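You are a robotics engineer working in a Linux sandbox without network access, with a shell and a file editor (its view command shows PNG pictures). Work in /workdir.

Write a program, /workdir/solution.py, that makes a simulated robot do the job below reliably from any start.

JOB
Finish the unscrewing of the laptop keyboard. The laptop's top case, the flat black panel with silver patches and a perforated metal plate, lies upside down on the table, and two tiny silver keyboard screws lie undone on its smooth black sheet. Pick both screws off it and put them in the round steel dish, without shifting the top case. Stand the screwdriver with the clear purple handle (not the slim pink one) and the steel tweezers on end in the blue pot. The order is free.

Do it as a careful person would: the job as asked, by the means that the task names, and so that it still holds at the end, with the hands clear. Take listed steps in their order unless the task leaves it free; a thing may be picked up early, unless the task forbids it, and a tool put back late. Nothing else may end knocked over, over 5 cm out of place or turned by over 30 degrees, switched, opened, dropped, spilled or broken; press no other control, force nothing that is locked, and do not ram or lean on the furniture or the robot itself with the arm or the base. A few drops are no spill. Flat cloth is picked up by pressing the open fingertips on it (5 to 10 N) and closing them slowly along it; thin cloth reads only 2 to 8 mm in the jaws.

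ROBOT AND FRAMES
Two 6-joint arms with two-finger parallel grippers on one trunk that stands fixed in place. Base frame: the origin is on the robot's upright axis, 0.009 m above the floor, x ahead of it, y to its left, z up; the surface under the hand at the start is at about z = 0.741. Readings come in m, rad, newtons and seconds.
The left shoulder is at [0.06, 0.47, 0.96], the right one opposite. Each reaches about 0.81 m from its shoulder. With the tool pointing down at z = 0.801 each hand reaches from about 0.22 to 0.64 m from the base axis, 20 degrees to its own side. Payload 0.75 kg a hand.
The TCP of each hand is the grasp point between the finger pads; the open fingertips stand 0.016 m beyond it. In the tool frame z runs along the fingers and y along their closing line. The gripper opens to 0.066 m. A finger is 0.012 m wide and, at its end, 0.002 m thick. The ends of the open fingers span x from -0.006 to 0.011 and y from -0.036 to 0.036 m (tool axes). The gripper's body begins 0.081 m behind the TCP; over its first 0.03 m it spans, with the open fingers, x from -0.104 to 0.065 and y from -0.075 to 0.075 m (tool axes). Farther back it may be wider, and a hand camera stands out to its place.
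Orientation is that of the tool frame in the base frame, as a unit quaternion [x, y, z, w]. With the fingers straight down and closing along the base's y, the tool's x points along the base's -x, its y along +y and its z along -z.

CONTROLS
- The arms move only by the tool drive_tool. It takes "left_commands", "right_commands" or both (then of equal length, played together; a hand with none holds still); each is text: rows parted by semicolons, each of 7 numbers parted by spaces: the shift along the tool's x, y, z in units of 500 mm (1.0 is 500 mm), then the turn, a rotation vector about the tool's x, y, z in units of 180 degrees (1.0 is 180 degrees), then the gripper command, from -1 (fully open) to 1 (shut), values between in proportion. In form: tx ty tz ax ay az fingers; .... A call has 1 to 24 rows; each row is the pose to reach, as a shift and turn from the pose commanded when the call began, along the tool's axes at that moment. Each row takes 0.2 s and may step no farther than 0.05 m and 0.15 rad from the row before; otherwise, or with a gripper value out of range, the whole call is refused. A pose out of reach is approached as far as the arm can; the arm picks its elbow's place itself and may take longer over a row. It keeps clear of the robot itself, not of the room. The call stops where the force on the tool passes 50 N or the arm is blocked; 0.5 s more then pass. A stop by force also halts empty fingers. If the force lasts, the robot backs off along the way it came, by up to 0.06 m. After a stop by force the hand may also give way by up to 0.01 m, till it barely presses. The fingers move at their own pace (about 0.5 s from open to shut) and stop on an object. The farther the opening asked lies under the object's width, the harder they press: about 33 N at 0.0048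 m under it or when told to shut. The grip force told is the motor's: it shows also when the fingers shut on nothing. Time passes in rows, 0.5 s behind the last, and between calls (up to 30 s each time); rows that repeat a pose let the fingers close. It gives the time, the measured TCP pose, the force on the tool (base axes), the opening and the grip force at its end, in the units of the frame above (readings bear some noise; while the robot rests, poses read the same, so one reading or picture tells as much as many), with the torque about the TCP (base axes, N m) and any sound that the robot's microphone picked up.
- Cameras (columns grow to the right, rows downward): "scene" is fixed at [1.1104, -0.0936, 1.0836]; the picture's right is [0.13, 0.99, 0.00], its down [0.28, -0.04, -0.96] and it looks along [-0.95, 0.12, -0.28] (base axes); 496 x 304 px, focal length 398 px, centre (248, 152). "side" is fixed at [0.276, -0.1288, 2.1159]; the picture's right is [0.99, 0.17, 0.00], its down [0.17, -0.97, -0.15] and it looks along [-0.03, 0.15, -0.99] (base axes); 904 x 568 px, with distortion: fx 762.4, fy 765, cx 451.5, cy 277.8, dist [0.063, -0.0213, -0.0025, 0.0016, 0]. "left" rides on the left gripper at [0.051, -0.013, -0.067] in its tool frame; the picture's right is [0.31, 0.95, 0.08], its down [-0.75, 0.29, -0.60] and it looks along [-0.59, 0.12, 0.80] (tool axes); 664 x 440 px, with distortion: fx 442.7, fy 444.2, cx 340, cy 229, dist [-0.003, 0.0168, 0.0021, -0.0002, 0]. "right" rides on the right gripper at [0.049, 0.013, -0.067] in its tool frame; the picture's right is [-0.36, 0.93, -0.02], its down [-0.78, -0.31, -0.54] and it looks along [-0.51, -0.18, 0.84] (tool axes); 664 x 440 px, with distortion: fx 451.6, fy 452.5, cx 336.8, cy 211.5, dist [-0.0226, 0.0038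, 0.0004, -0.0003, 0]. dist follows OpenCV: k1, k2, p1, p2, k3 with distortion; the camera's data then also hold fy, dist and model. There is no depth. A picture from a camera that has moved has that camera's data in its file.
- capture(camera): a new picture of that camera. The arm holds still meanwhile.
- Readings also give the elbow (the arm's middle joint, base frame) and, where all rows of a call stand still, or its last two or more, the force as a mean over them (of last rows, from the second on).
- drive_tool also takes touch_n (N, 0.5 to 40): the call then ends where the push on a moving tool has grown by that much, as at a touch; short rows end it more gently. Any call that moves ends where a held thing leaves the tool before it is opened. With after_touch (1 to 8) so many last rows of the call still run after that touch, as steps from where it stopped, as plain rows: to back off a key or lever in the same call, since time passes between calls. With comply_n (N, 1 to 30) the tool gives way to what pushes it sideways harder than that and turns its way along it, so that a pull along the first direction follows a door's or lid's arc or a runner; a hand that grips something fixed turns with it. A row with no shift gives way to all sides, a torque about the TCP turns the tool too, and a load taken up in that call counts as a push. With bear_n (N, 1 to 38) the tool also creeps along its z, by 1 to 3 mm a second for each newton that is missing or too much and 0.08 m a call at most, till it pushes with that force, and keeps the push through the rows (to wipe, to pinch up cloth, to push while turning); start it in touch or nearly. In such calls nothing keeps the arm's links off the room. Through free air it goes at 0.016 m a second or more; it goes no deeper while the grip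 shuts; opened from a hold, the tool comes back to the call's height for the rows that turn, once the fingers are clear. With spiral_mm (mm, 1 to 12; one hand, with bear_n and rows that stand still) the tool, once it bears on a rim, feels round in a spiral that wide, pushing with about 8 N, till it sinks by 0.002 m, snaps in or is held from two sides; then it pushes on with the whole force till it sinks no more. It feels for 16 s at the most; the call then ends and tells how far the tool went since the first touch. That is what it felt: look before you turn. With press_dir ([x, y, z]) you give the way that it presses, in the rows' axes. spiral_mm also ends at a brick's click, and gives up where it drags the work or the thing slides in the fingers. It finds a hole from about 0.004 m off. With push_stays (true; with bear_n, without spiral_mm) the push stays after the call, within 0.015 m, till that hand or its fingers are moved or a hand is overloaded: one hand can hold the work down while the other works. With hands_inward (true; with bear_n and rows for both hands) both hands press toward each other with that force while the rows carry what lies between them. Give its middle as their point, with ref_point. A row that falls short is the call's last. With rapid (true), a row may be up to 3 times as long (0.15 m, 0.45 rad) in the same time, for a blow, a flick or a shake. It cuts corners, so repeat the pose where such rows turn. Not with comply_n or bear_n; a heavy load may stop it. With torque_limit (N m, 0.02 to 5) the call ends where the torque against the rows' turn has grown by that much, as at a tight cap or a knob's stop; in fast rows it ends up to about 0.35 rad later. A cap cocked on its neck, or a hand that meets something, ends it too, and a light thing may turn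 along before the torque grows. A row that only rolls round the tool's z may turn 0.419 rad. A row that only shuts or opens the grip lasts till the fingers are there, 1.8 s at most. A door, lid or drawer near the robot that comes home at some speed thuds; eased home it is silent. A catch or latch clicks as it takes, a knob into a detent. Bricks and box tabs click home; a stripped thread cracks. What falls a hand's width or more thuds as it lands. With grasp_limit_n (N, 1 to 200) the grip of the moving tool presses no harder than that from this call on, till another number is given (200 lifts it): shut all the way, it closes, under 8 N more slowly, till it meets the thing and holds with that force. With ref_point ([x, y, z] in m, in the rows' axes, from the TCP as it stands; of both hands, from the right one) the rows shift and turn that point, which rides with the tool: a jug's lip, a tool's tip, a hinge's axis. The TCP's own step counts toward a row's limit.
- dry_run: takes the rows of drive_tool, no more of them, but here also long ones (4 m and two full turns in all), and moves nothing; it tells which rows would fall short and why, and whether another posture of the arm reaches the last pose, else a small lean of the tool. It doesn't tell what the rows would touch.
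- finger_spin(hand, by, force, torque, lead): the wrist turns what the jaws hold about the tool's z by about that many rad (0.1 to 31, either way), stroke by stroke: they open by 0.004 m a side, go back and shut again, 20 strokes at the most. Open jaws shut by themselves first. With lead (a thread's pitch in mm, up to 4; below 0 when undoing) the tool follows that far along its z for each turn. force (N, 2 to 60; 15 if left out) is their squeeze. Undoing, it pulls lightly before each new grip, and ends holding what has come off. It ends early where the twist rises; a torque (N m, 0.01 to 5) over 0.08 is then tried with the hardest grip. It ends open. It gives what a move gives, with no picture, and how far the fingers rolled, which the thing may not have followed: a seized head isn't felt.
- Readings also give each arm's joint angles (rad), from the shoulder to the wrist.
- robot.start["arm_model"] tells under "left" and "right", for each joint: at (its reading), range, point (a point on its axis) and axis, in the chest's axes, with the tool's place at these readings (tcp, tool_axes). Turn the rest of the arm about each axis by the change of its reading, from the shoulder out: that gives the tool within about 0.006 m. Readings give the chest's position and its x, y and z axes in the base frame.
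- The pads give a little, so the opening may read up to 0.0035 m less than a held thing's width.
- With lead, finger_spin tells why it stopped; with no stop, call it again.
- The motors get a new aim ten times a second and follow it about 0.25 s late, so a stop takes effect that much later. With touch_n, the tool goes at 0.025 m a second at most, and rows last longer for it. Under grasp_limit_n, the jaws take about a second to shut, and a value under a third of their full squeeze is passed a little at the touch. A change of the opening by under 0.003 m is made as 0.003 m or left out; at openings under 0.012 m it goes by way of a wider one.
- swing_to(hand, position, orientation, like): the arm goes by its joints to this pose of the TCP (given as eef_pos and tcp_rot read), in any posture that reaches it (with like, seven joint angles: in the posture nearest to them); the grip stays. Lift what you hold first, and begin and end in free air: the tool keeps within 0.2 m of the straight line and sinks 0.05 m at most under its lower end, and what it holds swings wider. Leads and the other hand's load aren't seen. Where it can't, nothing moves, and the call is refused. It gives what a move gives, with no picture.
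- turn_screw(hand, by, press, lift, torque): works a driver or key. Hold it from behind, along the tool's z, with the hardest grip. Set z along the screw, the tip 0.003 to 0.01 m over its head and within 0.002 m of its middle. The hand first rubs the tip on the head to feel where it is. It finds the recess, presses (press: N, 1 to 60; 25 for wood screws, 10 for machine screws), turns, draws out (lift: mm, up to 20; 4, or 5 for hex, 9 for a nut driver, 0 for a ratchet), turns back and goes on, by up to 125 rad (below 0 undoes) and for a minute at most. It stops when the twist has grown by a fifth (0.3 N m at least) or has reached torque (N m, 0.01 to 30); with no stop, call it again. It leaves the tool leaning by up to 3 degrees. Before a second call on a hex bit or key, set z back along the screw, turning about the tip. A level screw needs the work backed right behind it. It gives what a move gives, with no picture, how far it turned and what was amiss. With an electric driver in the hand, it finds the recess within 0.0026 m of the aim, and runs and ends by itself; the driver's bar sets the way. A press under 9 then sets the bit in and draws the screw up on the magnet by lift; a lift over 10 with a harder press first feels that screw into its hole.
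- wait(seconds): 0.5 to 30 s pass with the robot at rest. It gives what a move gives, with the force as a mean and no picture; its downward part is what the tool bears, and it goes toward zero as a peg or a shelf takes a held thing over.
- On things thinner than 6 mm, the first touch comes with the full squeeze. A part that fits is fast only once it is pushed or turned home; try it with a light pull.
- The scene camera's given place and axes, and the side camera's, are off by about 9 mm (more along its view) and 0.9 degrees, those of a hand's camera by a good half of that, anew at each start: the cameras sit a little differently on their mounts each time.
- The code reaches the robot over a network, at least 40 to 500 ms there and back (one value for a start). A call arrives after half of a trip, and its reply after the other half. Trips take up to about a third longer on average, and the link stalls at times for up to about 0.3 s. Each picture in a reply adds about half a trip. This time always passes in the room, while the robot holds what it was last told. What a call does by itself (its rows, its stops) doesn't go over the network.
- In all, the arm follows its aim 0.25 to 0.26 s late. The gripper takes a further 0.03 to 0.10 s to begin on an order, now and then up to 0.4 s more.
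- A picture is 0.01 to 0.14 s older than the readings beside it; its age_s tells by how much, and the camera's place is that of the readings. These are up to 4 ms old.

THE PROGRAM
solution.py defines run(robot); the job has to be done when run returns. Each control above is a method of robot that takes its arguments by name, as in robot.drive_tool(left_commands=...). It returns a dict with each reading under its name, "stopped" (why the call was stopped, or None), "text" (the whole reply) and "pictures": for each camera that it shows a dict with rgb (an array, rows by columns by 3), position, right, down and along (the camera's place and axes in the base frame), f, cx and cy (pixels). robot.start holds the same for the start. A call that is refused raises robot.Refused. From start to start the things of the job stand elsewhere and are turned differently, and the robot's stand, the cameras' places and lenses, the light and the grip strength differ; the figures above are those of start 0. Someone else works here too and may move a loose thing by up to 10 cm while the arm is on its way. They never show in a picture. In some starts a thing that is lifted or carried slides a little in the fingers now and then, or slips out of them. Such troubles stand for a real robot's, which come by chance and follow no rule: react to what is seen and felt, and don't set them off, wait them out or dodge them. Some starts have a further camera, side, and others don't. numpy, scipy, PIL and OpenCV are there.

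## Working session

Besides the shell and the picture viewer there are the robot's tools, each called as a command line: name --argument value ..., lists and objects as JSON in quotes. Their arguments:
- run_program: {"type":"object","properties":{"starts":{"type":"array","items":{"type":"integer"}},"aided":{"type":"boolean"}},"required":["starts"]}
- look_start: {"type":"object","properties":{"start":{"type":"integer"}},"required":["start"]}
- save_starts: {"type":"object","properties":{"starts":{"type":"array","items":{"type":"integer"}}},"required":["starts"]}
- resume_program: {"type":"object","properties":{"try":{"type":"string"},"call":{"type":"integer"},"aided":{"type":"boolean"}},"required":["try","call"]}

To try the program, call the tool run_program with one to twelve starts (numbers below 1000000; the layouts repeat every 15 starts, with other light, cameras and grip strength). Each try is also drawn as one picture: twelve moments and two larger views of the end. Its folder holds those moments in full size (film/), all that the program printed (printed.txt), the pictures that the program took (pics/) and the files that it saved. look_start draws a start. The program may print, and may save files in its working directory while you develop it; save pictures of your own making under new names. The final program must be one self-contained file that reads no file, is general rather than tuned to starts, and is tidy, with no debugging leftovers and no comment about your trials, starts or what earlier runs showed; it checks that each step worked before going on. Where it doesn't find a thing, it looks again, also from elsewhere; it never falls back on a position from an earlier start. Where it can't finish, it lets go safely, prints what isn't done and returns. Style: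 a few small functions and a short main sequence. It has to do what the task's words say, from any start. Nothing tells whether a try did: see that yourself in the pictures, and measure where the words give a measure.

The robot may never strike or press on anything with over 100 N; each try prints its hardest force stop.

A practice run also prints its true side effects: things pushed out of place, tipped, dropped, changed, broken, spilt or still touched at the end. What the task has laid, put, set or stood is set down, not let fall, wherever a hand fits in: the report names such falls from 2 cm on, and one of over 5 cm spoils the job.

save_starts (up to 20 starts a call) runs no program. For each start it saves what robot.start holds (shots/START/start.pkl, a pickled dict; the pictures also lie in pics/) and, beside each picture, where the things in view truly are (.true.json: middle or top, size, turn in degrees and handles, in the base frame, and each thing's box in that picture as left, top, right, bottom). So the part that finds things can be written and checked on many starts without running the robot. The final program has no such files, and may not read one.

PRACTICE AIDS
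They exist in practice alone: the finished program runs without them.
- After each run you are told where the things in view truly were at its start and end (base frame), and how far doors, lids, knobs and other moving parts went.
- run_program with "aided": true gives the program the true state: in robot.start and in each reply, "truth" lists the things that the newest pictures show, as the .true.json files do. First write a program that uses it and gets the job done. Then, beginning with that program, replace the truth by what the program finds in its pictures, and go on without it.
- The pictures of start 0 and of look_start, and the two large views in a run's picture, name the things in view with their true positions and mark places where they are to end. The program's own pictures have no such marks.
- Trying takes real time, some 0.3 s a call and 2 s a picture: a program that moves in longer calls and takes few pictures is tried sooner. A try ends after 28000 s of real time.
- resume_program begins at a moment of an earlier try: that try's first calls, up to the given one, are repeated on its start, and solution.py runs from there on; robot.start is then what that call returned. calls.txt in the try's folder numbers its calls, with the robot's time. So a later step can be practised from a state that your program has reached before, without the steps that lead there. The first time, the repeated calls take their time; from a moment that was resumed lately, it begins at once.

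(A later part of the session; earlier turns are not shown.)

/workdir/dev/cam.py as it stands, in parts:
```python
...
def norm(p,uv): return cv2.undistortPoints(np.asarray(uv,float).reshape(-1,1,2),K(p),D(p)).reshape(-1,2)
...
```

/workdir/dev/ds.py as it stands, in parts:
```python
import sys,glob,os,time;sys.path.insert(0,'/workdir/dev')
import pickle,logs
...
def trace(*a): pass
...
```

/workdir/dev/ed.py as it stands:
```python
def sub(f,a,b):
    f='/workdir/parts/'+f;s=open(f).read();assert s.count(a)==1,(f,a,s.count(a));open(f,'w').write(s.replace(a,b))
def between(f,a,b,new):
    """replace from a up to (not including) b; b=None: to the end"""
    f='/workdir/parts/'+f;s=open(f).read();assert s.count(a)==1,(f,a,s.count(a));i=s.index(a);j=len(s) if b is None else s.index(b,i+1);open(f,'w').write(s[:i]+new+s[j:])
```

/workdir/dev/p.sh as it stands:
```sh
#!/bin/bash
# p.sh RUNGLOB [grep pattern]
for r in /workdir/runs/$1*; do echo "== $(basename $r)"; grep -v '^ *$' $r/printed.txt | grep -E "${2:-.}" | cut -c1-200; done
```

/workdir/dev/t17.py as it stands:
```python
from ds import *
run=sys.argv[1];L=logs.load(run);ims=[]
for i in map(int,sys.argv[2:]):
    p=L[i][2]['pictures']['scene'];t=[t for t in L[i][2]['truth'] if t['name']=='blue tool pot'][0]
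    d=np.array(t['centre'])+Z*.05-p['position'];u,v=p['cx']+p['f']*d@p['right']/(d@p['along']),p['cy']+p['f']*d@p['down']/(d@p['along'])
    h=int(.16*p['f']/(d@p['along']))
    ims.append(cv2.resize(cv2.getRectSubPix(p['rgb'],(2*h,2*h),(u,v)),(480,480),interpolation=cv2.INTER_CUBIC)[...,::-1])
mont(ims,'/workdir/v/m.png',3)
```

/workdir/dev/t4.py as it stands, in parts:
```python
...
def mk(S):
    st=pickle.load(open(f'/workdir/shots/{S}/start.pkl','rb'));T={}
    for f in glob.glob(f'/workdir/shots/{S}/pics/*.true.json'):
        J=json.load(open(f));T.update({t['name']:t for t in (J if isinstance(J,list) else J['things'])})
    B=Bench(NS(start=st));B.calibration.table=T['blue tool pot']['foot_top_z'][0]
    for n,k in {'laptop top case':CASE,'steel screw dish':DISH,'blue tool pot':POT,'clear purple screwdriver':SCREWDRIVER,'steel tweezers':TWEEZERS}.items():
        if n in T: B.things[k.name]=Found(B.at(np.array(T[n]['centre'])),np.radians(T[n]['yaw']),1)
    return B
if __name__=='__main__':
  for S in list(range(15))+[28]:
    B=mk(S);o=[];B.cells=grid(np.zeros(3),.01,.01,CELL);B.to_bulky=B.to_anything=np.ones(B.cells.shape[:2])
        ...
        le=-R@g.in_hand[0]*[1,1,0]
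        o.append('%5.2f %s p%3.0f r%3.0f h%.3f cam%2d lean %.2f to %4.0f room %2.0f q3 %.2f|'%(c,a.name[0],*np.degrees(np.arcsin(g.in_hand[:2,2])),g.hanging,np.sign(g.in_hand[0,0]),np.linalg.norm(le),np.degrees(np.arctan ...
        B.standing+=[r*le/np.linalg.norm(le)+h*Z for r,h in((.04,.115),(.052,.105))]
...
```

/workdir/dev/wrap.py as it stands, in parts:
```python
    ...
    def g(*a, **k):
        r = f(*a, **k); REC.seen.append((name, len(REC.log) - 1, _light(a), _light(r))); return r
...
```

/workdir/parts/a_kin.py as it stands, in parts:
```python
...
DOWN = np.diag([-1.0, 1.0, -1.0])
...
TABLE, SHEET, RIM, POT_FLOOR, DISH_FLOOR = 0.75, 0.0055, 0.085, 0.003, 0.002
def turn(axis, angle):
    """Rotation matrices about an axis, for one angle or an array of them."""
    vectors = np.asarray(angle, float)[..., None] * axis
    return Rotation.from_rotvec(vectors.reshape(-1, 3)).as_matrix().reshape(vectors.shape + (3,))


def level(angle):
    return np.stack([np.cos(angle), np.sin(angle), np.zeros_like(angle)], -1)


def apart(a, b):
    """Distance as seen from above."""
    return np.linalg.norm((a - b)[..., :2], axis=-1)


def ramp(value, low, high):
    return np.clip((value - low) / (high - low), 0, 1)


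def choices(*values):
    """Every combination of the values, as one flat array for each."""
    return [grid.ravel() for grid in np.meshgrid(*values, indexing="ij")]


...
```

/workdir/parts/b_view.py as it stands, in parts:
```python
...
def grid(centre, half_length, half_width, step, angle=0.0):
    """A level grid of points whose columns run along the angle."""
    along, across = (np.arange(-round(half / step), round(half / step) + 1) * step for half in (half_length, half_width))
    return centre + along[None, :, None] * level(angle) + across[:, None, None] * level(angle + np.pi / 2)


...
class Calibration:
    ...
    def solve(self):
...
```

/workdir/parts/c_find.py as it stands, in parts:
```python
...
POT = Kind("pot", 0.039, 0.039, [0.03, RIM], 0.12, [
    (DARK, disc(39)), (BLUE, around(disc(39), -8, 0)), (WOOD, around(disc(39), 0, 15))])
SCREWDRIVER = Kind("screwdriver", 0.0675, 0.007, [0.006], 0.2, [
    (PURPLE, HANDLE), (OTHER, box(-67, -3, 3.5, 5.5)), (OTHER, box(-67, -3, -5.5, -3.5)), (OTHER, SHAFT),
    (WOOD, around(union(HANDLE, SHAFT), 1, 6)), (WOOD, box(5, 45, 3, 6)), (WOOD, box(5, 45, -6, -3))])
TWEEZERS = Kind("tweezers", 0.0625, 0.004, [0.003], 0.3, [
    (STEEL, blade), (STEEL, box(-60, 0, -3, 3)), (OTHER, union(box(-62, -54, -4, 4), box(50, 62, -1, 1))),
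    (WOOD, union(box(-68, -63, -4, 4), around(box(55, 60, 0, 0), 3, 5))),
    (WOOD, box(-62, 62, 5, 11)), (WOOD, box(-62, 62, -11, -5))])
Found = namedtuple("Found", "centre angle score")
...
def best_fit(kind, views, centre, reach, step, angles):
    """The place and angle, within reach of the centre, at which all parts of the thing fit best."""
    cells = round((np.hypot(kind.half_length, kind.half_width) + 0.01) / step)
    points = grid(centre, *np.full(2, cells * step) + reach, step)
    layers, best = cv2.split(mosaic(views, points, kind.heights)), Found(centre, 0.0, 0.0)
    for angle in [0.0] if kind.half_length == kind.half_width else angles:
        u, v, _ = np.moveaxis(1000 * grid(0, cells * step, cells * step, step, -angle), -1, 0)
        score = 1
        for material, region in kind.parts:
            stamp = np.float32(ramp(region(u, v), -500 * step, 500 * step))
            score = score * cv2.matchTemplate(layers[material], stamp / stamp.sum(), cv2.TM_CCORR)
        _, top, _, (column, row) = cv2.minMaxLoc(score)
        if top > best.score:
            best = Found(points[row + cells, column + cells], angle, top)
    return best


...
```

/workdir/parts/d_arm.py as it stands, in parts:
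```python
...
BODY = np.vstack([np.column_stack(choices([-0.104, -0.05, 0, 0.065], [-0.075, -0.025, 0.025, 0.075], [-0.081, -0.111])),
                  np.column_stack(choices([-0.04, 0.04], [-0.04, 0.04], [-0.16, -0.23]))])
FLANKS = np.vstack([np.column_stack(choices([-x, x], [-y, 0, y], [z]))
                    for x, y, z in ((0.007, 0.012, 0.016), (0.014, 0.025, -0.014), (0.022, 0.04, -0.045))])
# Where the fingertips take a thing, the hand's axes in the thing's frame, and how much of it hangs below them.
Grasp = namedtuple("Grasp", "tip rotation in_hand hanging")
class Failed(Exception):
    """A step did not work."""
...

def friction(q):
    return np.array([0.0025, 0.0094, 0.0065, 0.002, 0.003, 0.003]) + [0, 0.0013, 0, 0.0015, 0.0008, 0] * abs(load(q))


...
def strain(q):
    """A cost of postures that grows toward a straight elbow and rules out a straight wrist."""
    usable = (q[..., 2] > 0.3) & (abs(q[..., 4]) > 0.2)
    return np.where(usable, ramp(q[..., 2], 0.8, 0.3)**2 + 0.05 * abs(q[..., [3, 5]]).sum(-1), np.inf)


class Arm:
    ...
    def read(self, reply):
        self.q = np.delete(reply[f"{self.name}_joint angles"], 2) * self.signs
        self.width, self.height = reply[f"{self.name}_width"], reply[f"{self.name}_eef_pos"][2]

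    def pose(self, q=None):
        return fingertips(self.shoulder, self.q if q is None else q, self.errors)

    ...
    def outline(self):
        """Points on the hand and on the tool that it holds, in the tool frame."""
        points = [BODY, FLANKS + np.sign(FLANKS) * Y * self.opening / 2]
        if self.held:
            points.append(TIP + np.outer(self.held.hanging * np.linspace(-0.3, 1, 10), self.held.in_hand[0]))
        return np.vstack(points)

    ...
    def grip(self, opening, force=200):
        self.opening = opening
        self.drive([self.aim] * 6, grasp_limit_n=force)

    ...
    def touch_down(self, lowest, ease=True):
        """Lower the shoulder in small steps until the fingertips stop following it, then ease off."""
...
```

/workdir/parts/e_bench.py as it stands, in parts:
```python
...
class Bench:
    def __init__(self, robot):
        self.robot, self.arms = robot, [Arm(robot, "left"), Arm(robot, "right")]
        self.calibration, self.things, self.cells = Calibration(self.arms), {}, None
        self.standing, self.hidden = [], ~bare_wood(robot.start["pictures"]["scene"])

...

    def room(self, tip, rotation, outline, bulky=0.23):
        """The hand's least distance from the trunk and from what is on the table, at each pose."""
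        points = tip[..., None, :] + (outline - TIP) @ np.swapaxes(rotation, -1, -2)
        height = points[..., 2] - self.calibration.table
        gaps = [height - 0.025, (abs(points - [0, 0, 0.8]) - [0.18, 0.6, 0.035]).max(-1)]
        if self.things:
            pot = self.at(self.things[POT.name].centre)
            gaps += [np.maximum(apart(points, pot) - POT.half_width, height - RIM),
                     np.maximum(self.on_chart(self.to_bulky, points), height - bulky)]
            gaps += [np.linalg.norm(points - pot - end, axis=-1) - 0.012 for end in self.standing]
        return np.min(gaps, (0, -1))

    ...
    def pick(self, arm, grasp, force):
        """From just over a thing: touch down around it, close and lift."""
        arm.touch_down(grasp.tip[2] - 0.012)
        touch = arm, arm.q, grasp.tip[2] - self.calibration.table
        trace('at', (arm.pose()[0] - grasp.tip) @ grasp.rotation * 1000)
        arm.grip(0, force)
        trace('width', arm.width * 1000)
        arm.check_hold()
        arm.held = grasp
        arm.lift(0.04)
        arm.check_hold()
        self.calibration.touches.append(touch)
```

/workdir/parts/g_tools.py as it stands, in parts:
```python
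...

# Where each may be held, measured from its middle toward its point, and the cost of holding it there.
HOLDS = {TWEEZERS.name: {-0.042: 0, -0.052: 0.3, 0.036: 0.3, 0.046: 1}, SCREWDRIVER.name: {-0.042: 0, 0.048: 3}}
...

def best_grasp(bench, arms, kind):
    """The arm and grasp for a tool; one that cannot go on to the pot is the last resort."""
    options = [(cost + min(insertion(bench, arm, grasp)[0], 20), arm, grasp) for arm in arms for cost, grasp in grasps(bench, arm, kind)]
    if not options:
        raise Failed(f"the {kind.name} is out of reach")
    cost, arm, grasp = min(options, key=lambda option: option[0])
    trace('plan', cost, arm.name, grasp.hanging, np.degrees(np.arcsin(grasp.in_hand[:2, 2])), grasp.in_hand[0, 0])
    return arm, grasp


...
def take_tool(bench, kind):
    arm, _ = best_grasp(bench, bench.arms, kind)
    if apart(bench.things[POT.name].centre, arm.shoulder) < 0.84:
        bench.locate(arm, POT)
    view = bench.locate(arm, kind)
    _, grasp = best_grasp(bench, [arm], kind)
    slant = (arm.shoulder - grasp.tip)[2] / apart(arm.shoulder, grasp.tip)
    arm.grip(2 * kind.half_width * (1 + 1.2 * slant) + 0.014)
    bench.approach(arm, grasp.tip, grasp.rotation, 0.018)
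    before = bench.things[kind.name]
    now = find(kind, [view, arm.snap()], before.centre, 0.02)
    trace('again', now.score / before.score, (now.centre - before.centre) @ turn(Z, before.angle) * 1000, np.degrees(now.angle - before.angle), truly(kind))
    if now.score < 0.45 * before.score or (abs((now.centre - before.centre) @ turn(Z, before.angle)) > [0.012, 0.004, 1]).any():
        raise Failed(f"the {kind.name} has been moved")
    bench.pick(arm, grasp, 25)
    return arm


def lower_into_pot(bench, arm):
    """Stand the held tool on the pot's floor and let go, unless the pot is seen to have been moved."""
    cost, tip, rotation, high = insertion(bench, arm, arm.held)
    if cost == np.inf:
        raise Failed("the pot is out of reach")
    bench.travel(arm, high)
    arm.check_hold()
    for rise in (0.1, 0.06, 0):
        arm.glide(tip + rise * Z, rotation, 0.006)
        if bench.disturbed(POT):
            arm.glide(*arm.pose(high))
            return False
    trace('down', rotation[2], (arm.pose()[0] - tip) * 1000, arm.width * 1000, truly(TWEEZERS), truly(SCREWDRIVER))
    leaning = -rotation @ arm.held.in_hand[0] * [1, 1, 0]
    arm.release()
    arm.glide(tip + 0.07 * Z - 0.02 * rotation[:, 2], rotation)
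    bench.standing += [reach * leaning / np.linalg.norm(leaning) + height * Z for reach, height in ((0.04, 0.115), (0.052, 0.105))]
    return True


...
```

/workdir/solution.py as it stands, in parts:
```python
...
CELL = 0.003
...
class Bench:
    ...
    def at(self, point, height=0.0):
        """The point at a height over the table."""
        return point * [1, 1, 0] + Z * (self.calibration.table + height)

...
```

View /workdir/v/m.png

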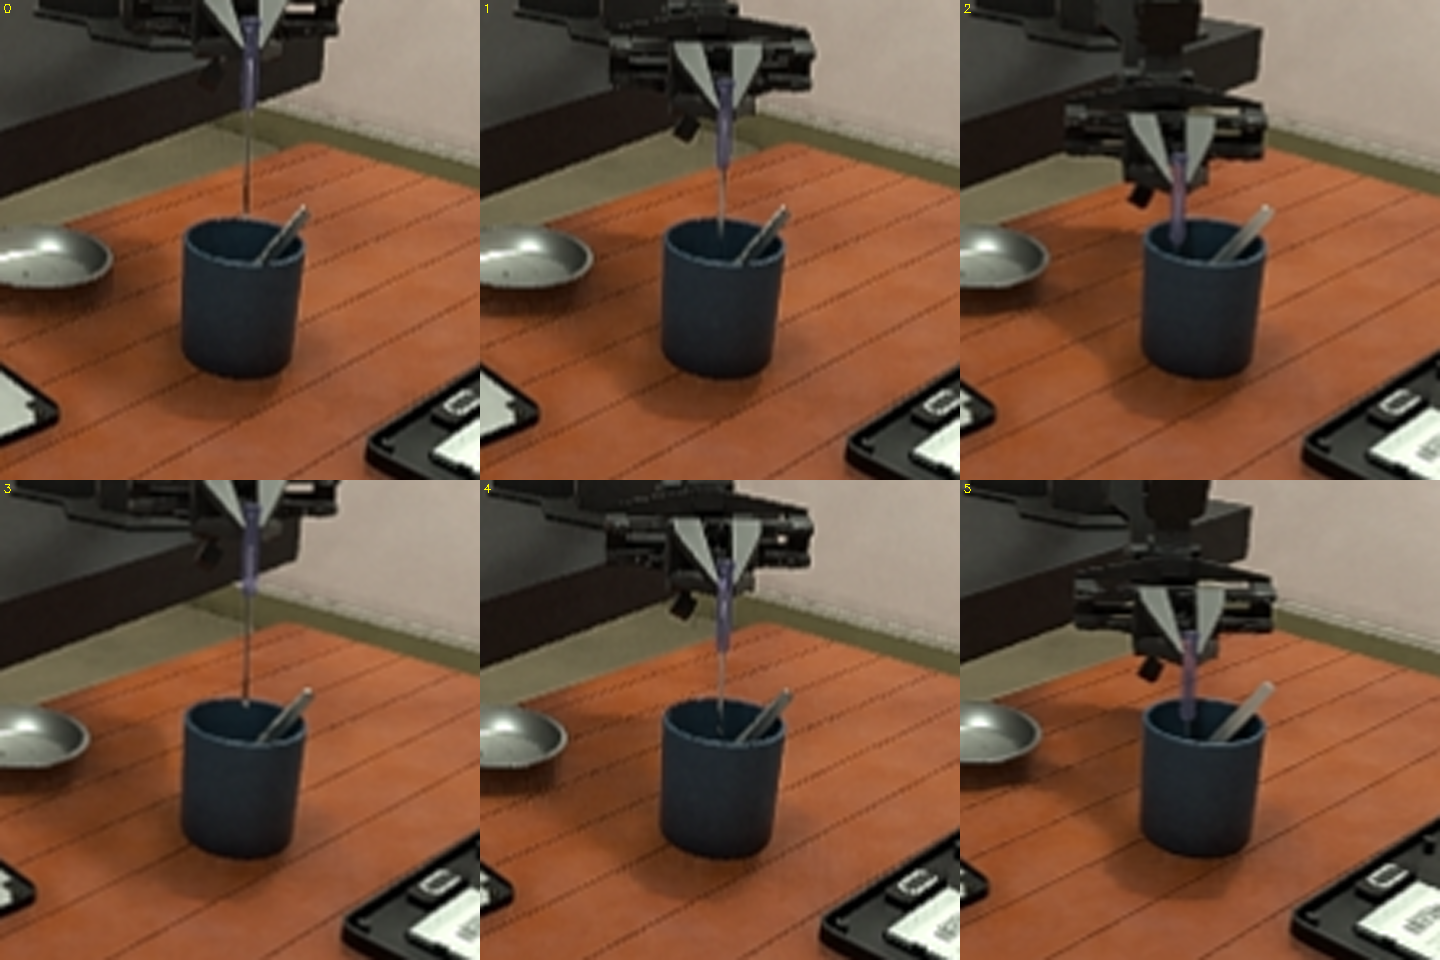

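```bash
cd /workdir && for p in 013 014; do dev/p.sh $p ' down ' | sed -E 's/ y-?[0-9.]+//g' | cut -c1-150; done
```

```text
== 013_start60
380/232 down 0.1 [-0.8  0.  -0.6] [0.27 0.36 0.7 ] 7.8
384/234 down 0.06 [-0.8  0.  -0.6] [-0.36 -0.78 -0.57] 7.8
388/236 down 0 [-0.8  0.  -0.6] [ 0.32 -0.61  0.66] 7.8
481/287 down 0.1 [-0.98  0.02 -0.21] [-0.85 -0.4   0.06] 9.2
484/289 down 0.06 [-0.98  0.02 -0.21] [ 0.89 -1.05  4.04] 9.2
488/291 down 0 [-0.98  0.02 -0.21] [0.14 0.24 1.85] 9.2
== 013_start61
347/251 down 0.1 [-0.8  0.  -0.6] [ 0.68 -0.18  1.83] 7.8
349/253 down 0.06 [-0.8  0.  -0.6] [1.83 0.29 2.14] 7.8
353/255 down 0 [-0.8  0.  -0.6] [ 1.95 -0.4   4.21] 7.8
1185/861 down 0.1 [-0.96  0.   -0.28] [ 0.38  0.61 -0.55] 9.6
1188/863 down 0.06 [-0.96  0.   -0.28] [-0.11 -0.47  1.31] 9.6
1191/865 down 0 [-0.96  0.   -0.28] [1.09 1.49 0.4 ] 9.6
== 013_start62
318/250 down 0.1 [-0.85  0.   -0.52] [-0.83 -1.19  1.4 ] 7.5
320/252 down 0.06 [-0.85  0.   -0.52] [-0.77 -0.1   0.6 ] 7.5
324/254 down 0 [-0.85  0.   -0.52] [0.16 0.65 5.28] 7.5
398/306 down 0.1 [-0.98  0.   -0.21] [-0.6  -0.7   0.35] 9.5
400/308 down 0.06 [-0.98  0.   -0.21] [ 0.02 -1.24  1.63] 9.5
404/310 down 0 [-0.98  0.   -0.21] [0.46 0.14 1.38] 9.5
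== 013_start63
300/224 down 0.1 [-0.96  0.   -0.28] [1.77 0.45 1.22] 7.5
302/226 down 0.06 [-0.96  0.   -0.28] [-0.88 -0.25  0.17] 7.5
306/228 down 0 [-0.96  0.   -0.28] [ 0.78 -0.29  0.37] 7.5
374/274 down 0.1 [-0.98  0.   -0.21] [ 0.29 -0.01 -0.07] 9.6
376/276 down 0.06 [-0.98  0.   -0.21] [ 0.36 -1.19  0.59] 9.6
380/278 down 0 [-0.98  0.   -0.21] [1.57 0.74 1.39] 9.6
== 013_start64
346/261 down 0.1 [-1.    0.   -0.06] [ 0.17 -0.47 -0.54] 7.7
348/263 down 0.06 [-1.    0.   -0.06] [ 0.69 -0.26  1.36] 7.7
352/265 down 0 [-1.    0.   -0.06] [ 1.   -0.88  0.37] 7.7
429/319 down 0.1 [-0.96  0.   -0.28] [-0.77 -2.24  0.88] 9.8
432/321 down 0.06 [-0.96  0.   -0.28] [ 0.26 -1.03 -0.43] 9.8
435/323 down 0 [-0.96  0.   -0.28] [-0.09 -0.5   1.51] 9.8
== 013_start65
273/229 down 0.1 [-0.85  0.   -0.52] [ 0.5  -0.94 -2.2 ] 7.4
275/231 down 0.06 [-0.85  0.   -0.52] [ 0.76 -0.81  1.42] 7.4
278/233 down 0 [-0.85  0.   -0.52] [ 0.67 -0.95  0.37] 7.4
389/318 down 0.1 [-0.98  0.   -0.21] [ 0.65  0.61 -0.42] 9.7
392/320 down 0.06 [-0.98  0.   -0.21] [ 0.49 -0.56  1.  ] 9.7
395/322 down 0 [-0.98  0.   -0.21] [1.08 0.41 2.18] 9.7
== 013_start66
247/210 down 0.1 [-0.96  0.   -0.3 ] [0.83 0.52 1.54] 7.7
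250/212 down 0.06 [-0.96  0.   -0.3 ] [1.18 0.07 2.13] 7.7
253/214 down 0 [-0.96  0.   -0.3 ] [ 1.21 -0.6   2.42] 7.7
321/263 down 0.1 [-0.93  0.   -0.37] [ 0.84 -0.2   0.34] 9.6
323/265 down 0.06 [-0.93  0.   -0.37] [ 0.4  -0.46  2.48] 9.6
326/267 down 0 [-0.93  0.   -0.37] [ 1.02 -0.84  1.84] 9.6
== 013_start67
280/244 down 0.1 [-0.99  0.   -0.15] [ 0.5  -0.56  1.8 ] 7.7
283/246 down 0.06 [-0.99  0.   -0.15] [0.96 0.21 4.3 ] 7.7
286/248 down 0 [-0.99  0.   -0.15] [-0.5  -0.5   1.74] 7.7
354/300 down 0.1 [ 0.93  0.   -0.38] [-0.2  -0.51 -1.31] 9.7
356/302 down 0.06 [ 0.93  0.   -0.38] [-0.06 -0.18  0.6 ] 9.7
359/304 down 0 [ 0.93  0.   -0.38] [ 1.44 -1.78  0.03] 9.7
== 014_start68
220/172 down [-0.98  0.   -0.21] [-0.39  1.66  5.45] 7.6 <453 41 805 t73 z[0.745, 0.864]> <426 147 746 t2 z[0.737, 0.755]>
328/241 down [-1.    0.   -0.05] [ 2.18 -3.45  9.61] 9.5 <458 50 797 t107 z[0.745, 0.85]> <440 51 809 t108 z[0.743, 0.875]>
== 014_start69
296/193 down [-1.    0.   -0.06] [-0.3   0.35  2.25] 7.7 <490 156 822 t103 z[0.761, 0.883]> <373 166 760 t2 z[0.75, 0.769]>
397/251 down [-0.98  0.   -0.2 ] [ 1.52 -1.19  3.02] 9.5 <494 162 811 t131 z[0.764, 0.859]> <507 156 827 t83 z[0.759, 0.894]>
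== 014_start70
353/264 down [-0.96 -0.08 -0.28] [0.9  0.01 2.85] 6.3 <428 846 824 t73 z[0.764, 0.884]> <182 838 765 t2 z[0.756, 0.774]>
429/319 down [-0.97  0.   -0.23] [2.66 1.78 5.36] 9.5 <424 835 812 t50 z[0.764, 0.86]> <407 818 829 t104 z[0.762, 0.896]>
== 014_start71
196/151 down [-1.    0.   -0.05] [1.97 0.13 9.14] 7.7 <786 -525 825 t107 z[0.765, 0.885]> <723 -276 764 t2 z[0.755, 0.773]>
270/200 down [-0.97  0.   -0.23] [ 0.71 -0.39  4.66] 9.5 <790 -539 814 t93 z[0.761, 0.866]> <787 -532 829 t103 z[0.762, 0.896]>
== 014_start72
277/217 down [-1.    0.   -0.04] [ 0.3  -0.03  1.39] 7.6 <463 118 809 t71 z[0.75, 0.869]> <490 292 751 t2 z[0.742, 0.761]>
359/270 down [-0.98  0.   -0.2 ] [ 0.91 -1.6   4.6 ] 9.7 <465 102 800 t81 z[0.748, 0.852]> <463 98 817 t81 z[0.749, 0.885]>
== 014_start73
317/264 down [-0.96  0.   -0.28] [1.86 0.87 5.12] 7.6 <634 160 816 t79 z[0.755, 0.878]> <461 203 756 t2 z[0.747, 0.765]>
393/313 down [-0.99  0.   -0.13] [1.63 1.29 3.95] 9.5 <627 152 805 t56 z[0.754, 0.857]> <633 171 818 t69 z[0.752, 0.884]>
== 014_start74
260/194 down [ 0.85  0.   -0.52] [1.18 0.92 4.04] 7.7 <456 158 818 t81 z[0.756, 0.88]> <306 185 758 t2 z[0.748, 0.767]>
346/246 down [-0.98  0.   -0.2 ] [ 0.73 -1.95  7.13] 9.5 <446 151 808 t113 z[0.758, 0.859]> <460 139 824 t85 z[0.756, 0.892]>
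== 014_start75
273/204 down [-0.8   0.   -0.59] [ 0.57 -1.65  1.69] 7.4 <489 115 807 t79 z[0.746, 0.869]> <244 242 746 t2 z[0.737, 0.755]>
582/411 down [-0.98  0.02 -0.21] [ 2.4  -0.48  2.7 ] 9.7 <484 109 794 t92 z[0.743, 0.846]> <497 87 815 t78 z[0.747, 0.883]>
== 014_start76
== 014_start77
254/198 down [-0.85  0.   -0.52] [ 0.21 -0.92  0.23] 7.6 <435 170 809 t79 z[0.748, 0.871]> <387 295 749 t2 z[0.74, 0.758]>
336/254 down [-0.98  0.   -0.2 ] [ 0.2  -2.08  3.47] 9.7 <437 162 798 t96 z[0.746, 0.851]> <436 158 814 t81 z[0.746, 0.882]>
== 014_start78
165/97 down [-0.96  0.   -0.28] [-0.15 -0.37  1.26] 7.7 <434 -920 825 t79 z[0.764, 0.887]> <393 -708 765 t2 z[0.756, 0.774]>
261/150 down [-0.98  0.   -0.2 ] [ 0.39 -1.55  2.68] 9.5 <428 -920 814 t81 z[0.762, 0.866]> <424 -918 832 t78 z[0.765, 0.9]>
== 014_start79
269/198 down [-1.    0.   -0.05] [-0.51 -0.17  0.34] 7.6 <472 191 821 t106 z[0.761, 0.882]> <374 363 760 t2 z[0.751, 0.769]>
349/255 down [-0.97  0.   -0.23] [ 0.61 -1.32  3.57] 9.6 <470 190 820 t109 z[0.761, 0.88]> <469 217 824 t105 z[0.757, 0.891]>
```

```bash
cd /workdir/dev && cat ed.py && cat > /tmp/e.py <<'E'
import sys;sys.path.insert(0,'/workdir/dev')
from ed import *
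sub('d_arm','''FLANKS = np.vstack([np.column_stack(choices([-x, x], [-y, 0, y], [z]))
                    for x, y, z in ((0.007, 0.012, 0.016), (0.014, 0.025, -0.014), (0.022, 0.04, -0.045))])
''','''TAPER = [(0.007, 0.002, 0.016), (0.014, 0.015, -0.014), (0.022, 0.028, -0.045), (0.025, 0.032, -0.07)]
''')
sub('d_arm','''def friction(q):''','''def flanks(opening):
    """Points on the outside of the fingers, in the tool frame."""
    return np.vstack([np.column_stack(choices([-x, x], np.array([-1, 0, 1]) * (y + opening / 2), [z])) for x, y, z in TAPER])


def friction(q):''')
sub('d_arm','[BODY, FLANKS + np.sign(FLANKS) * Y * self.opening / 2]','[BODY, flanks(max(self.opening, self.width))]')
sub('e_bench','''    def room(self, tip, rotation, outline, bulky=0.23):
        """The hand's least distance from the trunk and from what is on the table, at each pose."""''','''    def room(self, tip, rotation, outline, bulky=0.23, flat=0.025):
        """The hand's least distance from the trunk, the pot, and bulky and flat things of these heights, at each pose."""''')
sub('e_bench','gaps = [height - 0.025,','gaps = [height - flat,')
sub('e_bench','''            gaps += [np.linalg.norm(points - pot - end, axis=-1) - 0.012 for end in self.standing]
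''','''            gaps += [np.linalg.norm(points - pot - reach * level(angle) - top * Z, axis=-1) - 0.012
                     for angle in self.leaning for reach, top in ((0.04, 0.115), (0.052, 0.105))]
''')
sub('e_bench','self.standing, self.hidden = [], ~','self.leaning, self.tried, self.hidden = [], [], ~')
sub('e_bench','''        arm.touch_down(grasp.tip[2] - 0.012)
        touch''','''        arm.touch_down(grasp.tip[2] - 0.012, ease=not grasp.hanging)
        touch''')
between('g_tools','# Where each may be held','def best_grasp','''# Where each may be held, measured from its middle toward its point; how high it is there; the cost of that hold.
HOLDS = {TWEEZERS.name: [(-0.042, 0.0025, 0), (-0.052, 0.002, 0.3), (0.036, 0.005, 0.5), (0.046, 0.005, 1.2)],
         SCREWDRIVER.name: [(-0.042, 0.014, 0), (-0.032, 0.014, 0.5), (0.048, 0.006, 5)]}


def grasps(bench, arm, kind):
    """The best ways in which an arm can take a lying tool near one of its ends, each with its cost."""
    found = bench.things[kind.name]
    index, pitch, roll, side = choices(range(len(HOLDS[kind.name])), np.radians(np.arange(-35, 41, 5)),
                                       np.radians(np.arange(-24, 25, 4)), [0, np.pi])
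    hold, thickness, cost = np.array(HOLDS[kind.name])[index].T
    in_hand = turn(X, roll) @ turn(Y, -pitch) @ turn(Z, side) @ DOWN
    rotation = turn(Z, found.angle + np.pi * (hold > 0)) @ in_hand
    tip = bench.at(found.centre) + np.outer(hold, level(found.angle)) + np.outer(0.005 * abs(pitch) + 0.012 * abs(roll), Z)
    room = np.minimum(bench.room(tip, rotation, BODY, bulky=0), bench.room(tip, rotation, flanks(0.03), bulky=-1, flat=-1))
    cost += strain(arm.solve(tip, rotation)) + pitch**2 + 0.03 * abs(roll) / thickness + np.where(room > 0, 4 * ramp(room, 0.02, 0)**2, np.inf)
    for earlier in bench.tried:
        cost += ramp(np.linalg.norm(rotation - earlier.rotation, axis=(1, 2)) + 10 * apart(tip, earlier.tip), 0.4, 0)
    return [(cost[i], Grasp(tip[i], rotation[i], in_hand[i], kind.half_length + abs(hold[i])))
            for i in np.argsort(cost)[:120] if cost[i] < np.inf]


def insertion(bench, arm, grasp):
    """The cost, the pose and the posture high above it, of the best way to stand a held tool on the pot's floor."""
    heading, lean, flip = choices(np.radians(np.arange(0, 360, 5)), [-0.3, -0.2, 0.2, 0.3], [1, -1])
    frame = turn(Z, heading) @ turn(Y, np.pi / 2 + lean)
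    up, rotation = -frame[..., 0], frame @ grasp.in_hand
    tip = bench.at(bench.things[POT.name].centre, POT_FLOOR) + grasp.hanging * up
    if bench.leaning:
        aside = level(bench.leaning[-1] + np.pi / 2)
        tip -= np.outer(np.copysign(0.013, up @ aside), aside) + 0.02 * np.cross(aside, np.cross(up, aside)) * [1, 1, 0]
    low, high = (arm.solve(tip + Z * rise, rotation, flip) for rise in (0, 0.12))
    room = np.min([bench.room(tip + Z * rise, rotation, np.vstack([BODY, flanks(0.022)]), bulky=0) for rise in (0, 0.025, 0.05)], 0)
    cost = (strain(low) + strain(high) + 0.5 * np.nan_to_num(abs(high - low).max(1))**2 - abs(lean)
            + np.where(room > 0.004, 2 * ramp(room, 0.025, 0), np.inf) + 2 * ramp(bench.room(tip, rotation, BODY), 0.02, 0))
    best = np.argmin(cost)
    return cost[best], tip[best], rotation[best], high[best]


''')
sub('g_tools','''    slant = (arm.shoulder - grasp.tip)[2] / apart(arm.shoulder, grasp.tip)
    arm.grip(2 * kind.half_width * (1 + 1.2 * slant) + 0.014)
''','''    inward = (arm.shoulder - grasp.tip) / apart(arm.shoulder, grasp.tip)
    arm.grip(2 * kind.half_width * (1 + 1.2 * inward[2] * abs(inward[:2] @ grasp.rotation[:2, 1])) + 0.015)
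''')
sub('g_tools','''    bench.pick(arm, grasp, 25)
''','''    bench.tried.append(grasp)
    bench.pick(arm, grasp, 25)
''')
sub('g_tools','''    leaning = -rotation @ arm.held.in_hand[0] * [1, 1, 0]
''','''    up = -rotation @ arm.held.in_hand[0]
''')
sub('g_tools','''    bench.standing += [reach * leaning / np.linalg.norm(leaning) + height * Z for reach, height in ((0.04, 0.115), (0.052, 0.105))]
''','''    bench.leaning.append(np.arctan2(up[1], up[0]))
''')
E
python3 /tmp/e.py; sed -i 's/np.vstack(\[BODY,FLANKS\])/np.vstack([BODY,flanks(.022)])/; s/B.standing+=.*/B.leaning.append(np.arctan2(le[1],le[0]))/; s/list(range(15))+\[28\]/list(range(15))+[15,25,28,30]/' t4.py; time python3 t4.py
```

```text
def sub(f,a,b):
    f='/workdir/parts/'+f;s=open(f).read();assert s.count(a)==1,(f,a,s.count(a));open(f,'w').write(s.replace(a,b))
def between(f,a,b,new):
    """replace from a up to (not including) b; b=None: to the end"""
    f='/workdir/parts/'+f;s=open(f).read();assert s.count(a)==1,(f,a,s.count(a));i=s.index(a);j=len(s) if b is None else s.index(b,i+1);open(f,'w').write(s[:i]+new+s[j:])Traceback (most recent call last):
  File "/tmp/e.py", line 3, in <module>
    sub('d_arm','''FLANKS = np.vstack([np.column_stack(choices([-x, x], [-y, 0, y], [z]))
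    ~~~^^^^^^^^^^^^^^^^^^^^^^^^^^^^^^^^^^^^^^^^^^^^^^^^^^^^^^^^^^^^^^^^^^^^^^^^^^^^^^^^^^
                        for x, y, z in ((0.007, 0.012, 0.016), (0.014, 0.025, -0.014), (0.022, 0.04, -0.045))])
                        ^^^^^^^^^^^^^^^^^^^^^^^^^^^^^^^^^^^^^^^^^^^^^^^^^^^^^^^^^^^^^^^^^^^^^^^^^^^^^^^^^^^^^^^
    ''','''TAPER = [(0.007, 0.002, 0.016), (0.014, 0.015, -0.014), (0.022, 0.028, -0.045), (0.025, 0.032, -0.07)]
    ^^^^^^^^^^^^^^^^^^^^^^^^^^^^^^^^^^^^^^^^^^^^^^^^^^^^^^^^^^^^^^^^^^^^^^^^^^^^^^^^^^^^^^^^^^^^^^^^^^^^^^^^^^^^^
    ''')
    ^^^^
  File "/workdir/dev/ed.py", line 2, in sub
    f='/workdir/parts/'+f;s=open(f).read();assert s.count(a)==1,(f,a,s.count(a));open(f,'w').write(s.replace(a,b))
                            ~~~~^^^
FileNotFoundError: [Errno 2] No such file or directory: '/workdir/parts/d_arm'
Traceback (most recent call last):
  File "/workdir/dev/t4.py", line 19, in <module>
    o.append('%5.2f %s p%3.0f r%3.0f h%.3f cam%2d lean %.2f to %4.0f room %2.0f q3 %.2f|'%(c,a.name[0],*np.degrees(np.arcsin(g.in_hand[:2,2])),g.hanging,np.sign(g.in_hand[0,0]),np.linalg.norm(le),np.degrees(np.arctan2(le[1],le[0])),1000*B.room(tip,R,np.vstack([BODY,flanks(.022)]),0),high[2]))
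                                                                                                                                                                                                                                                                          ^^^^^^
NameError: name 'flanks' is not defined

real	0m1.592s
user	0m1.746s
sys	0m0.044s
```

```bash
cd /workdir/dev && sed -i "s#f='/workdir/parts/'+f;#f='/workdir/parts/'+f.removesuffix('.py')+'.py';#" ed.py && python3 /tmp/e.py && time python3 t4.py
```

```text
 0 -0.10 r p 15 r  0 h0.114 cam 1 lean 0.30 to   55 room 23 q3 0.79|  0.71 l p -5 r-24 h0.110 cam 1 lean 0.30 to  -70 room 13 q3 2.05| pot r [0.56, 0.71]
 1 -0.11 r p 20 r  0 h0.114 cam 1 lean 0.30 to   55 room 23 q3 0.93|  0.70 l p 15 r  0 h0.110 cam 1 lean 0.20 to  145 room 15 q3 2.13| pot r [0.56, 0.68]
 2 -0.13 r p 20 r  0 h0.114 cam 1 lean 0.20 to   60 room 26 q3 0.73|  0.48 l p  5 r -8 h0.110 cam 1 lean 0.20 to  -35 room 19 q3 2.29| pot r [0.48, 0.73]
 3 -0.14 r p  5 r  0 h0.114 cam 1 lean 0.20 to  -50 room 25 q3 1.89|  0.98 r p -5 r  0 h0.110 cam 1 lean 0.20 to  -60 room 12 q3 1.96| pot r [1.43, 0.57]
 4 -0.04 r p 20 r  0 h0.114 cam 1 lean 0.30 to -120 room 22 q3 1.04|  0.33 l p 25 r  0 h0.110 cam 1 lean 0.20 to  135 room 20 q3 2.32| pot r [0.49, 0.8]
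 5 -0.11 r p 20 r  0 h0.114 cam 1 lean 0.20 to   55 room 26 q3 0.72|  0.69 l p -5 r  4 h0.110 cam 1 lean 0.20 to  -30 room 15 q3 2.21| pot r [0.53, 0.73]
 6 -0.03 r p  0 r  0 h0.114 cam 1 lean 0.30 to  -35 room 23 q3 1.98|  0.26 r p 25 r  0 h0.110 cam 1 lean 0.20 to  150 room 20 q3 2.21| pot r [1.32, 0.54]
 7 -0.05 r p 20 r  0 h0.114 cam 1 lean 0.30 to -120 room 22 q3 1.36|  0.83 l p-10 r -4 h0.110 cam 1 lean 0.20 to  -35 room 14 q3 2.35| pot r [0.49, 0.75]
 8  0.10 r p -5 r  0 h0.114 cam 1 lean 0.30 to   50 room 21 q3 1.65|  0.62 l p  5 r  0 h0.110 cam 1 lean 0.20 to  -40 room 16 q3 1.90| pot r [0.59, 0.63]
 9  0.44 r p 10 r  0 h0.114 cam 1 lean 0.20 to -125 room 17 q3 1.17|  0.61 l p -5 r  8 h0.110 cam 1 lean 0.30 to  -45 room 16 q3 2.05| pot r [0.53, 0.77]Traceback (most recent call last):
  File "/workdir/dev/t4.py", line 16, in <module>
    if k.name not in B.things: B.things[k.name]=mk(S+15).things[k.name]
                                                ~~~~~~~~~~~~~~~^^^^^^^^
KeyError: 'tweezers'

real	1m2.590s
user	0m59.062s
sys	0m3.692s
```

```bash
cd /workdir/dev && cat > /tmp/e.py <<'E'
import sys;sys.path.insert(0,'/workdir/dev')
from ed import *
sub('g_tools','''    return [(cost[i], Grasp(tip[i], rotation[i], in_hand[i], kind.half_length + abs(hold[i])))
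            for i in np.argsort(cost)[:120] if cost[i] < np.inf]''','''    return [(cost[i], Grasp(tip[i], rotation[i], in_hand[i], kind.half_length + abs(hold[i]))) for i in np.argsort(cost)[:120]]''')
sub('g_tools','**2 - abs(lean)','**2 + 0.3 - abs(lean)')
between('g_tools','    options = [(cost + min(insertion',"    trace('plan'",'''    lowest, best = np.inf, None
    for arm in arms:
        for cost, grasp in grasps(bench, arm, kind):
            if cost < lowest:
                cost += min(insertion(bench, arm, grasp)[0], 20)
            if cost < lowest:
                lowest, best = cost, (arm, grasp)
    if not best:
        raise Failed(f"the {kind.name} is out of reach")
    cost, (arm, grasp) = lowest, best  # dev
''')
sub('g_tools','''    return arm, grasp
''','''    return best
''')
E
python3 /tmp/e.py; python3 - <<'E'
import re
s=open('/workdir/dev/t4.py').read()
s=s.replace("B.things[k.name]=mk(S+15).things[k.name]","B.things[k.name]=Found(B.at(np.array([.643,.766,0])),np.radians(124),1)")
s=s.replace("q3 %.2f|'","q3 %.2f groom %2.0f %2.0f|'").replace("high[2]))","high[2],1000*B.room(g.tip,g.rotation,BODY,0),1000*B.room(g.tip,g.rotation,flanks(.03),-1,-1)))")
open('/workdir/dev/t4.py','w').write(s)
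E
time python3 t4.py; cat > /tmp/a.py <<'E'
import sys;sys.path.insert(0,'/workdir/dev')
from t4 import *
B=mk(0);B.cells=grid(np.zeros(3),.01,.01,CELL);B.to_bulky=B.to_anything=np.ones(B.cells.shape[:2])
f=B.things['screwdriver']=Found(B.at(np.array([.244,.242,0])),np.radians(-50),1);a=B.arms[0]
for hold in(-.042,-.032):
 for pitch in (-15,-10,-5,0):
  o=[]
  for roll in (0,-8,-16,-24):
    ih=turn(X,np.radians(roll))@turn(Y,-np.radians(pitch))@DOWN;R=turn(Z,f.angle)@ih;tip=f.centre+hold*level(f.angle)
    o.append('%4.0f %4.0f %5.2f'%(1000*B.room(tip,R,BODY,0),1000*B.room(tip,R,flanks(.03),-1,-1),insertion(B,a,Grasp(tip,R,ih,.0675-hold))[0]))
  print(hold,pitch,' | '.join(o))
E
python3 /tmp/a.py
```

```text
 0  0.20 r p 15 r  0 h0.114 cam 1 lean 0.30 to   55 room 23 q3 0.79 groom 43 191|  1.01 l p -5 r-24 h0.110 cam 1 lean 0.30 to  -70 room 13 q3 2.05 groom 18 15| pot r [0.56, 0.71]
 1  0.19 r p 20 r  0 h0.114 cam 1 lean 0.30 to   55 room 23 q3 0.93 groom 32 182|  1.00 l p 15 r  0 h0.110 cam 1 lean 0.20 to  145 room 15 q3 2.13 groom 43 135| pot r [0.56, 0.68]
 2  0.17 r p 20 r  0 h0.114 cam 1 lean 0.20 to   60 room 26 q3 0.73 groom 32 87|  0.78 l p  5 r -8 h0.110 cam 1 lean 0.20 to  -35 room 19 q3 2.29 groom 19 37| pot r [0.48, 0.73]
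 3  0.16 r p  5 r  0 h0.114 cam 1 lean 0.20 to  -50 room 25 q3 1.89 groom 63 203|  1.28 r p -5 r  0 h0.110 cam 1 lean 0.20 to  -60 room 12 q3 1.96 groom 26 106| pot r [1.43, 0.57]
 4  0.26 r p 20 r  0 h0.114 cam 1 lean 0.30 to -120 room 22 q3 1.04 groom 32 226|  0.63 l p 25 r  0 h0.110 cam 1 lean 0.20 to  135 room 20 q3 2.32 groom 20 82| pot r [0.49, 0.8]
 5  0.19 r p 20 r  0 h0.114 cam 1 lean 0.20 to   55 room 26 q3 0.72 groom 32 80|  0.99 l p -5 r  4 h0.110 cam 1 lean 0.20 to  -30 room 15 q3 2.21 groom 17 40| pot r [0.53, 0.73]
 6   inf l p  5 r 16 h0.099 cam 1 lean 0.30 to  180 room  6 q3 nan groom 42 367|  0.78 r p 25 r  0 h0.110 cam 1 lean 0.20 to   75 room 20 q3 1.25 groom 20 169| pot r [1.32, 0.54]
 7  0.25 r p 20 r  0 h0.114 cam 1 lean 0.30 to -120 room 22 q3 1.36 groom 32 163|  1.13 l p-10 r -4 h0.110 cam 1 lean 0.20 to  -35 room 14 q3 2.35 groom 23 74| pot r [0.49, 0.75]
 8  0.40 r p -5 r  0 h0.114 cam 1 lean 0.30 to   50 room 21 q3 1.65 groom 21 76|  0.92 l p  5 r  0 h0.110 cam 1 lean 0.20 to  -40 room 16 q3 1.90 groom 52 92| pot r [0.59, 0.63]
 9  0.74 r p 10 r  0 h0.114 cam 1 lean 0.20 to -125 room 17 q3 1.17 groom 53 210|  0.91 l p -5 r  8 h0.110 cam 1 lean 0.30 to  -45 room 16 q3 2.05 groom 20 17| pot r [0.53, 0.77]
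10  0.82 l p  0 r 16 h0.108 cam 1 lean 0.30 to   65 room 16 q3 2.14 groom 20 95|  0.57 l p 25 r  0 h0.110 cam 1 lean 0.20 to -135 room 20 q3 2.33 groom 20 207| pot r [0.5, 1.35]
11  0.25 r p 20 r  0 h0.114 cam 1 lean 0.30 to  175 room 22 q3 1.42 groom 32 217|  1.70 r p 20 r -4 h0.110 cam 1 lean 0.20 to   -0 room 11 q3 0.52 groom 27 145| pot r [1.24, 0.74]
12  0.44 r p -5 r  0 h0.114 cam 1 lean 0.30 to   60 room 21 q3 1.25 groom 67 233|  0.70 l p  5 r-16 h0.110 cam 1 lean 0.20 to  -45 room 20 q3 2.07 groom 22 58| pot r [0.54, 0.7]
13  0.24 r p 20 r  0 h0.114 cam 1 lean 0.30 to -130 room 22 q3 1.21 groom 32 328|  0.90 l p  0 r  0 h0.110 cam 1 lean 0.20 to  -40 room 16 q3 1.82 groom 10 41| pot r [0.61, 0.78]
14  0.57 l p 15 r  0 h0.114 cam-1 lean 0.20 to   55 room 22 q3 0.97 groom 23 71|  1.11 l p-10 r -4 h0.110 cam 1 lean 0.20 to  -40 room 14 q3 2.30 groom 16 33| pot r [0.51, 0.73]
15  0.20 r p 15 r  0 h0.114 cam 1 lean 0.30 to   55 room 23 q3 0.79 groom 43 191|  1.01 l p -5 r-24 h0.110 cam 1 lean 0.30 to  -70 room 13 q3 2.05 groom 18 15| pot r [0.56, 0.71]
25  0.82 l p  0 r 16 h0.108 cam 1 lean 0.30 to   65 room 16 q3 2.14 groom 20 95|  0.57 l p 25 r  0 h0.110 cam 1 lean 0.20 to -135 room 20 q3 2.33 groom 20 207| pot r [0.5, 1.35]
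28   inf r p 20 r  0 h0.105 cam 1 lean 0.30 to -180 room 14 q3 nan groom 32 319|  1.32 l p-10 r  4 h0.110 cam 1 lean 0.20 to  -80 room 14 q3 1.06 groom 17 34| pot r [0.64, 0.85]
30  0.20 r p 15 r  0 h0.114 cam 1 lean 0.30 to   55 room 23 q3 0.79 groom 43 191|  1.01 l p -5 r-24 h0.110 cam 1 lean 0.30 to  -70 room 13 q3 2.05 groom 18 15| pot r [0.56, 0.71]
-0.042 -15   -1    1   inf |    9    9   inf |   18   17   inf |    5   22   inf
-0.042 -10    1   -4   inf |   11    5   inf |   15   13   inf |   15   21   inf
-0.042 -5    2   -6   inf |   11    1   inf |   11    9   inf |   16   17   inf
-0.042 0    3   -9  2.46 |    6   -2  3.06 |    6    5   inf |    9   13   inf
-0.032 -15    3    7   inf |   14   15   inf |   18   23   inf |    5   29   inf
-0.032 -10    1    2   inf |   11   12   inf |   18   19   inf |   15   27   inf
-0.032 -5    2   -2   inf |   11    7   inf |   12   16   inf |   23   23   inf
-0.032 0    3   -7   inf |    6    2   inf |    6   12   inf |   16   19   inf
real	1m13.885s
user	1m12.105s
sys	0m1.944s
```

```bash
cd /workdir/dev && cat > /tmp/e.py <<'E'
import sys;sys.path.insert(0,'/workdir/dev')
from ed import *
sub('g_tools','(0.036, 0.005, 0.5), (0.046, 0.005, 1.2)]','(0.04, 0.005, 0.5)]')
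sub('g_tools','4 * ramp(room, 0.02, 0)**2','4 * ramp(room, 0.015, 0)**2')
E
python3 /tmp/e.py; cat t14.py; (timeout 560 python3 t14.py 0 scr twe > /tmp/o0.txt 2>&1 &  timeout 560 python3 t14.py 1 scr twe > /tmp/o1.txt 2>&1; wait); cat /tmp/o0.txt /tmp/o1.txt | cut -c1-200 | tail -70
```

```text
"""t14.py part kind... : true / best false score in the survey, and in the close views (min true, max false)"""
import ds
from ds import *
K=[k for k in(CASE,DISH,POT,SCREWDRIVER,TWEEZERS) if len(sys.argv)<3 or k.name[:3] in sys.argv[2:]]
mos=ds.mosaic;hole=None
def holed(views,points,heights):
    M=mos(views,points,heights)
    if hole is not None:
        k,c,a=hole;M[(abs((points-c)@turn(Z,a))[...,:2]<[k.half_length+.008,k.half_width+.012]).all(-1)]=0
    return M
ds.mosaic=holed
for run in ALL[int(sys.argv[1])::2]:
    V,T,table=surveyed(run);g=np.array([v.gaze(table) for v in V]);c=(g.min(0)+g.max(0))/2;reach=np.ptp(g[:,:2],axis=0)/2+.15;o=[]
    close=[(a[0],a[1][0]) for n,i,a,r in seen(run,['find'])[1] if len(a[1])==1] if run>'013' else []
    for k in K:
        t=T[NAMES[k.name]];tc=np.r_[t['centre'][:2],table];hole=None;f=find(k,V,tc,.03)
        hole=k,f.centre,f.angle;x=find(k,V,c,reach);hole=None;cs=[]
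        for kk,v in close:
            tt=[t for t in v.truth if t['name']==NAMES[k.name]]
            if kk is k and tt and tt[0]['centre'][2]<table+.046 and apart(np.array(tt[0]['centre']),v.gaze(table))<.08 and len(cs)<4: cs.append(find(k,[v],np.r_[tt[0]['centre'][:2],table],.03).score)
        o.append('%2d/%2d c%2d'%(100*f.score,100*x.score,100*min(cs,default=0))+('!' if x.score>.6*f.score else ' '))
    print('%-7s'%run[4:],*o,flush=True)
start28 47/ 5 c 0  26/ 8 c 0 
start40 49/ 2 c 0  33/ 7 c 0 
start42 42/ 4 c 0  55/10 c 0 
start45 48/ 3 c 0  37/11 c 0 
start47 42/ 5 c 0  40/ 8 c 0 
start49 44/ 4 c 0  50/12 c 0 
start52 42/ 7 c 0  29/ 9 c 0 
start0  38/ 2 c 0  48/ 9 c 0 
start60 45/ 2 c53  53/11 c68 
start62 41/ 3 c45  37/ 9 c83 
start64 52/ 3 c56  44/10 c68 
start66 30/ 5 c40  55/10 c83 
start68 34/ 2 c56  40/ 9 c69 
start70 55/ 5 c57  21/ 9 c55 
start72 38/ 3 c51  53/ 9 c70 
start74 36/ 6 c31  32/10 c48 
start77 47/ 4 c56  29/ 9 c80 
start79 44/ 2 c44  54/ 9 c78 
start6  58/ 2 c 0  42/ 7 c 0 
start41 56/ 2 c 0  32/ 8 c 0 
start44 41/ 6 c 0  26/ 9 c 0 
start46 30/ 6 c 0  53/ 8 c 0 
start48 55/ 3 c 0  38/ 7 c 0 
start50 44/ 5 c 0  36/ 9 c 0 
start53 44/ 3 c 0  39/ 8 c 0 
start28 42/ 4 c 0  29/10 c 0 
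start61 33/ 6 c46  38/10 c79 
start63 50/ 3 c43  55/11 c82 
start65 43/ 4 c45  36/10 c82 
start67 47/ 7 c62  28/10 c74 
start69 52/ 4 c34  41/ 9 c83 
start71 59/ 4 c49  45/11 c77 
start73 44/ 4 c64  33/ 9 c49 
start75 35/ 6 c39  49/10 c68 
start78 52/ 5 c37  45/11 c78 
```

```bash
cd /workdir && sed -i 's/\[0.006\], 0.2, \[/[0.006], 0.15, [/; s/\[0.003\], 0.3, \[/[0.003], 0.25, [/' parts/c_find.py && cat parts/*.py dev/wrap.py > solution.py && python3 -c "import solution" && grep -n "Kind(" solution.py
```

```text
319:CASE = Kind("top case", 0.151, 0.099, [SHEET], 0.18, [
322:DISH = Kind("dish", 0.058, 0.058, [0.021], 0.33, [
324:POT = Kind("pot", 0.039, 0.039, [0.03, RIM], 0.12, [
326:SCREWDRIVER = Kind("screwdriver", 0.0675, 0.007, [0.006], 0.15, [
329:TWEEZERS = Kind("tweezers", 0.0625, 0.004, [0.003], 0.25, [
```

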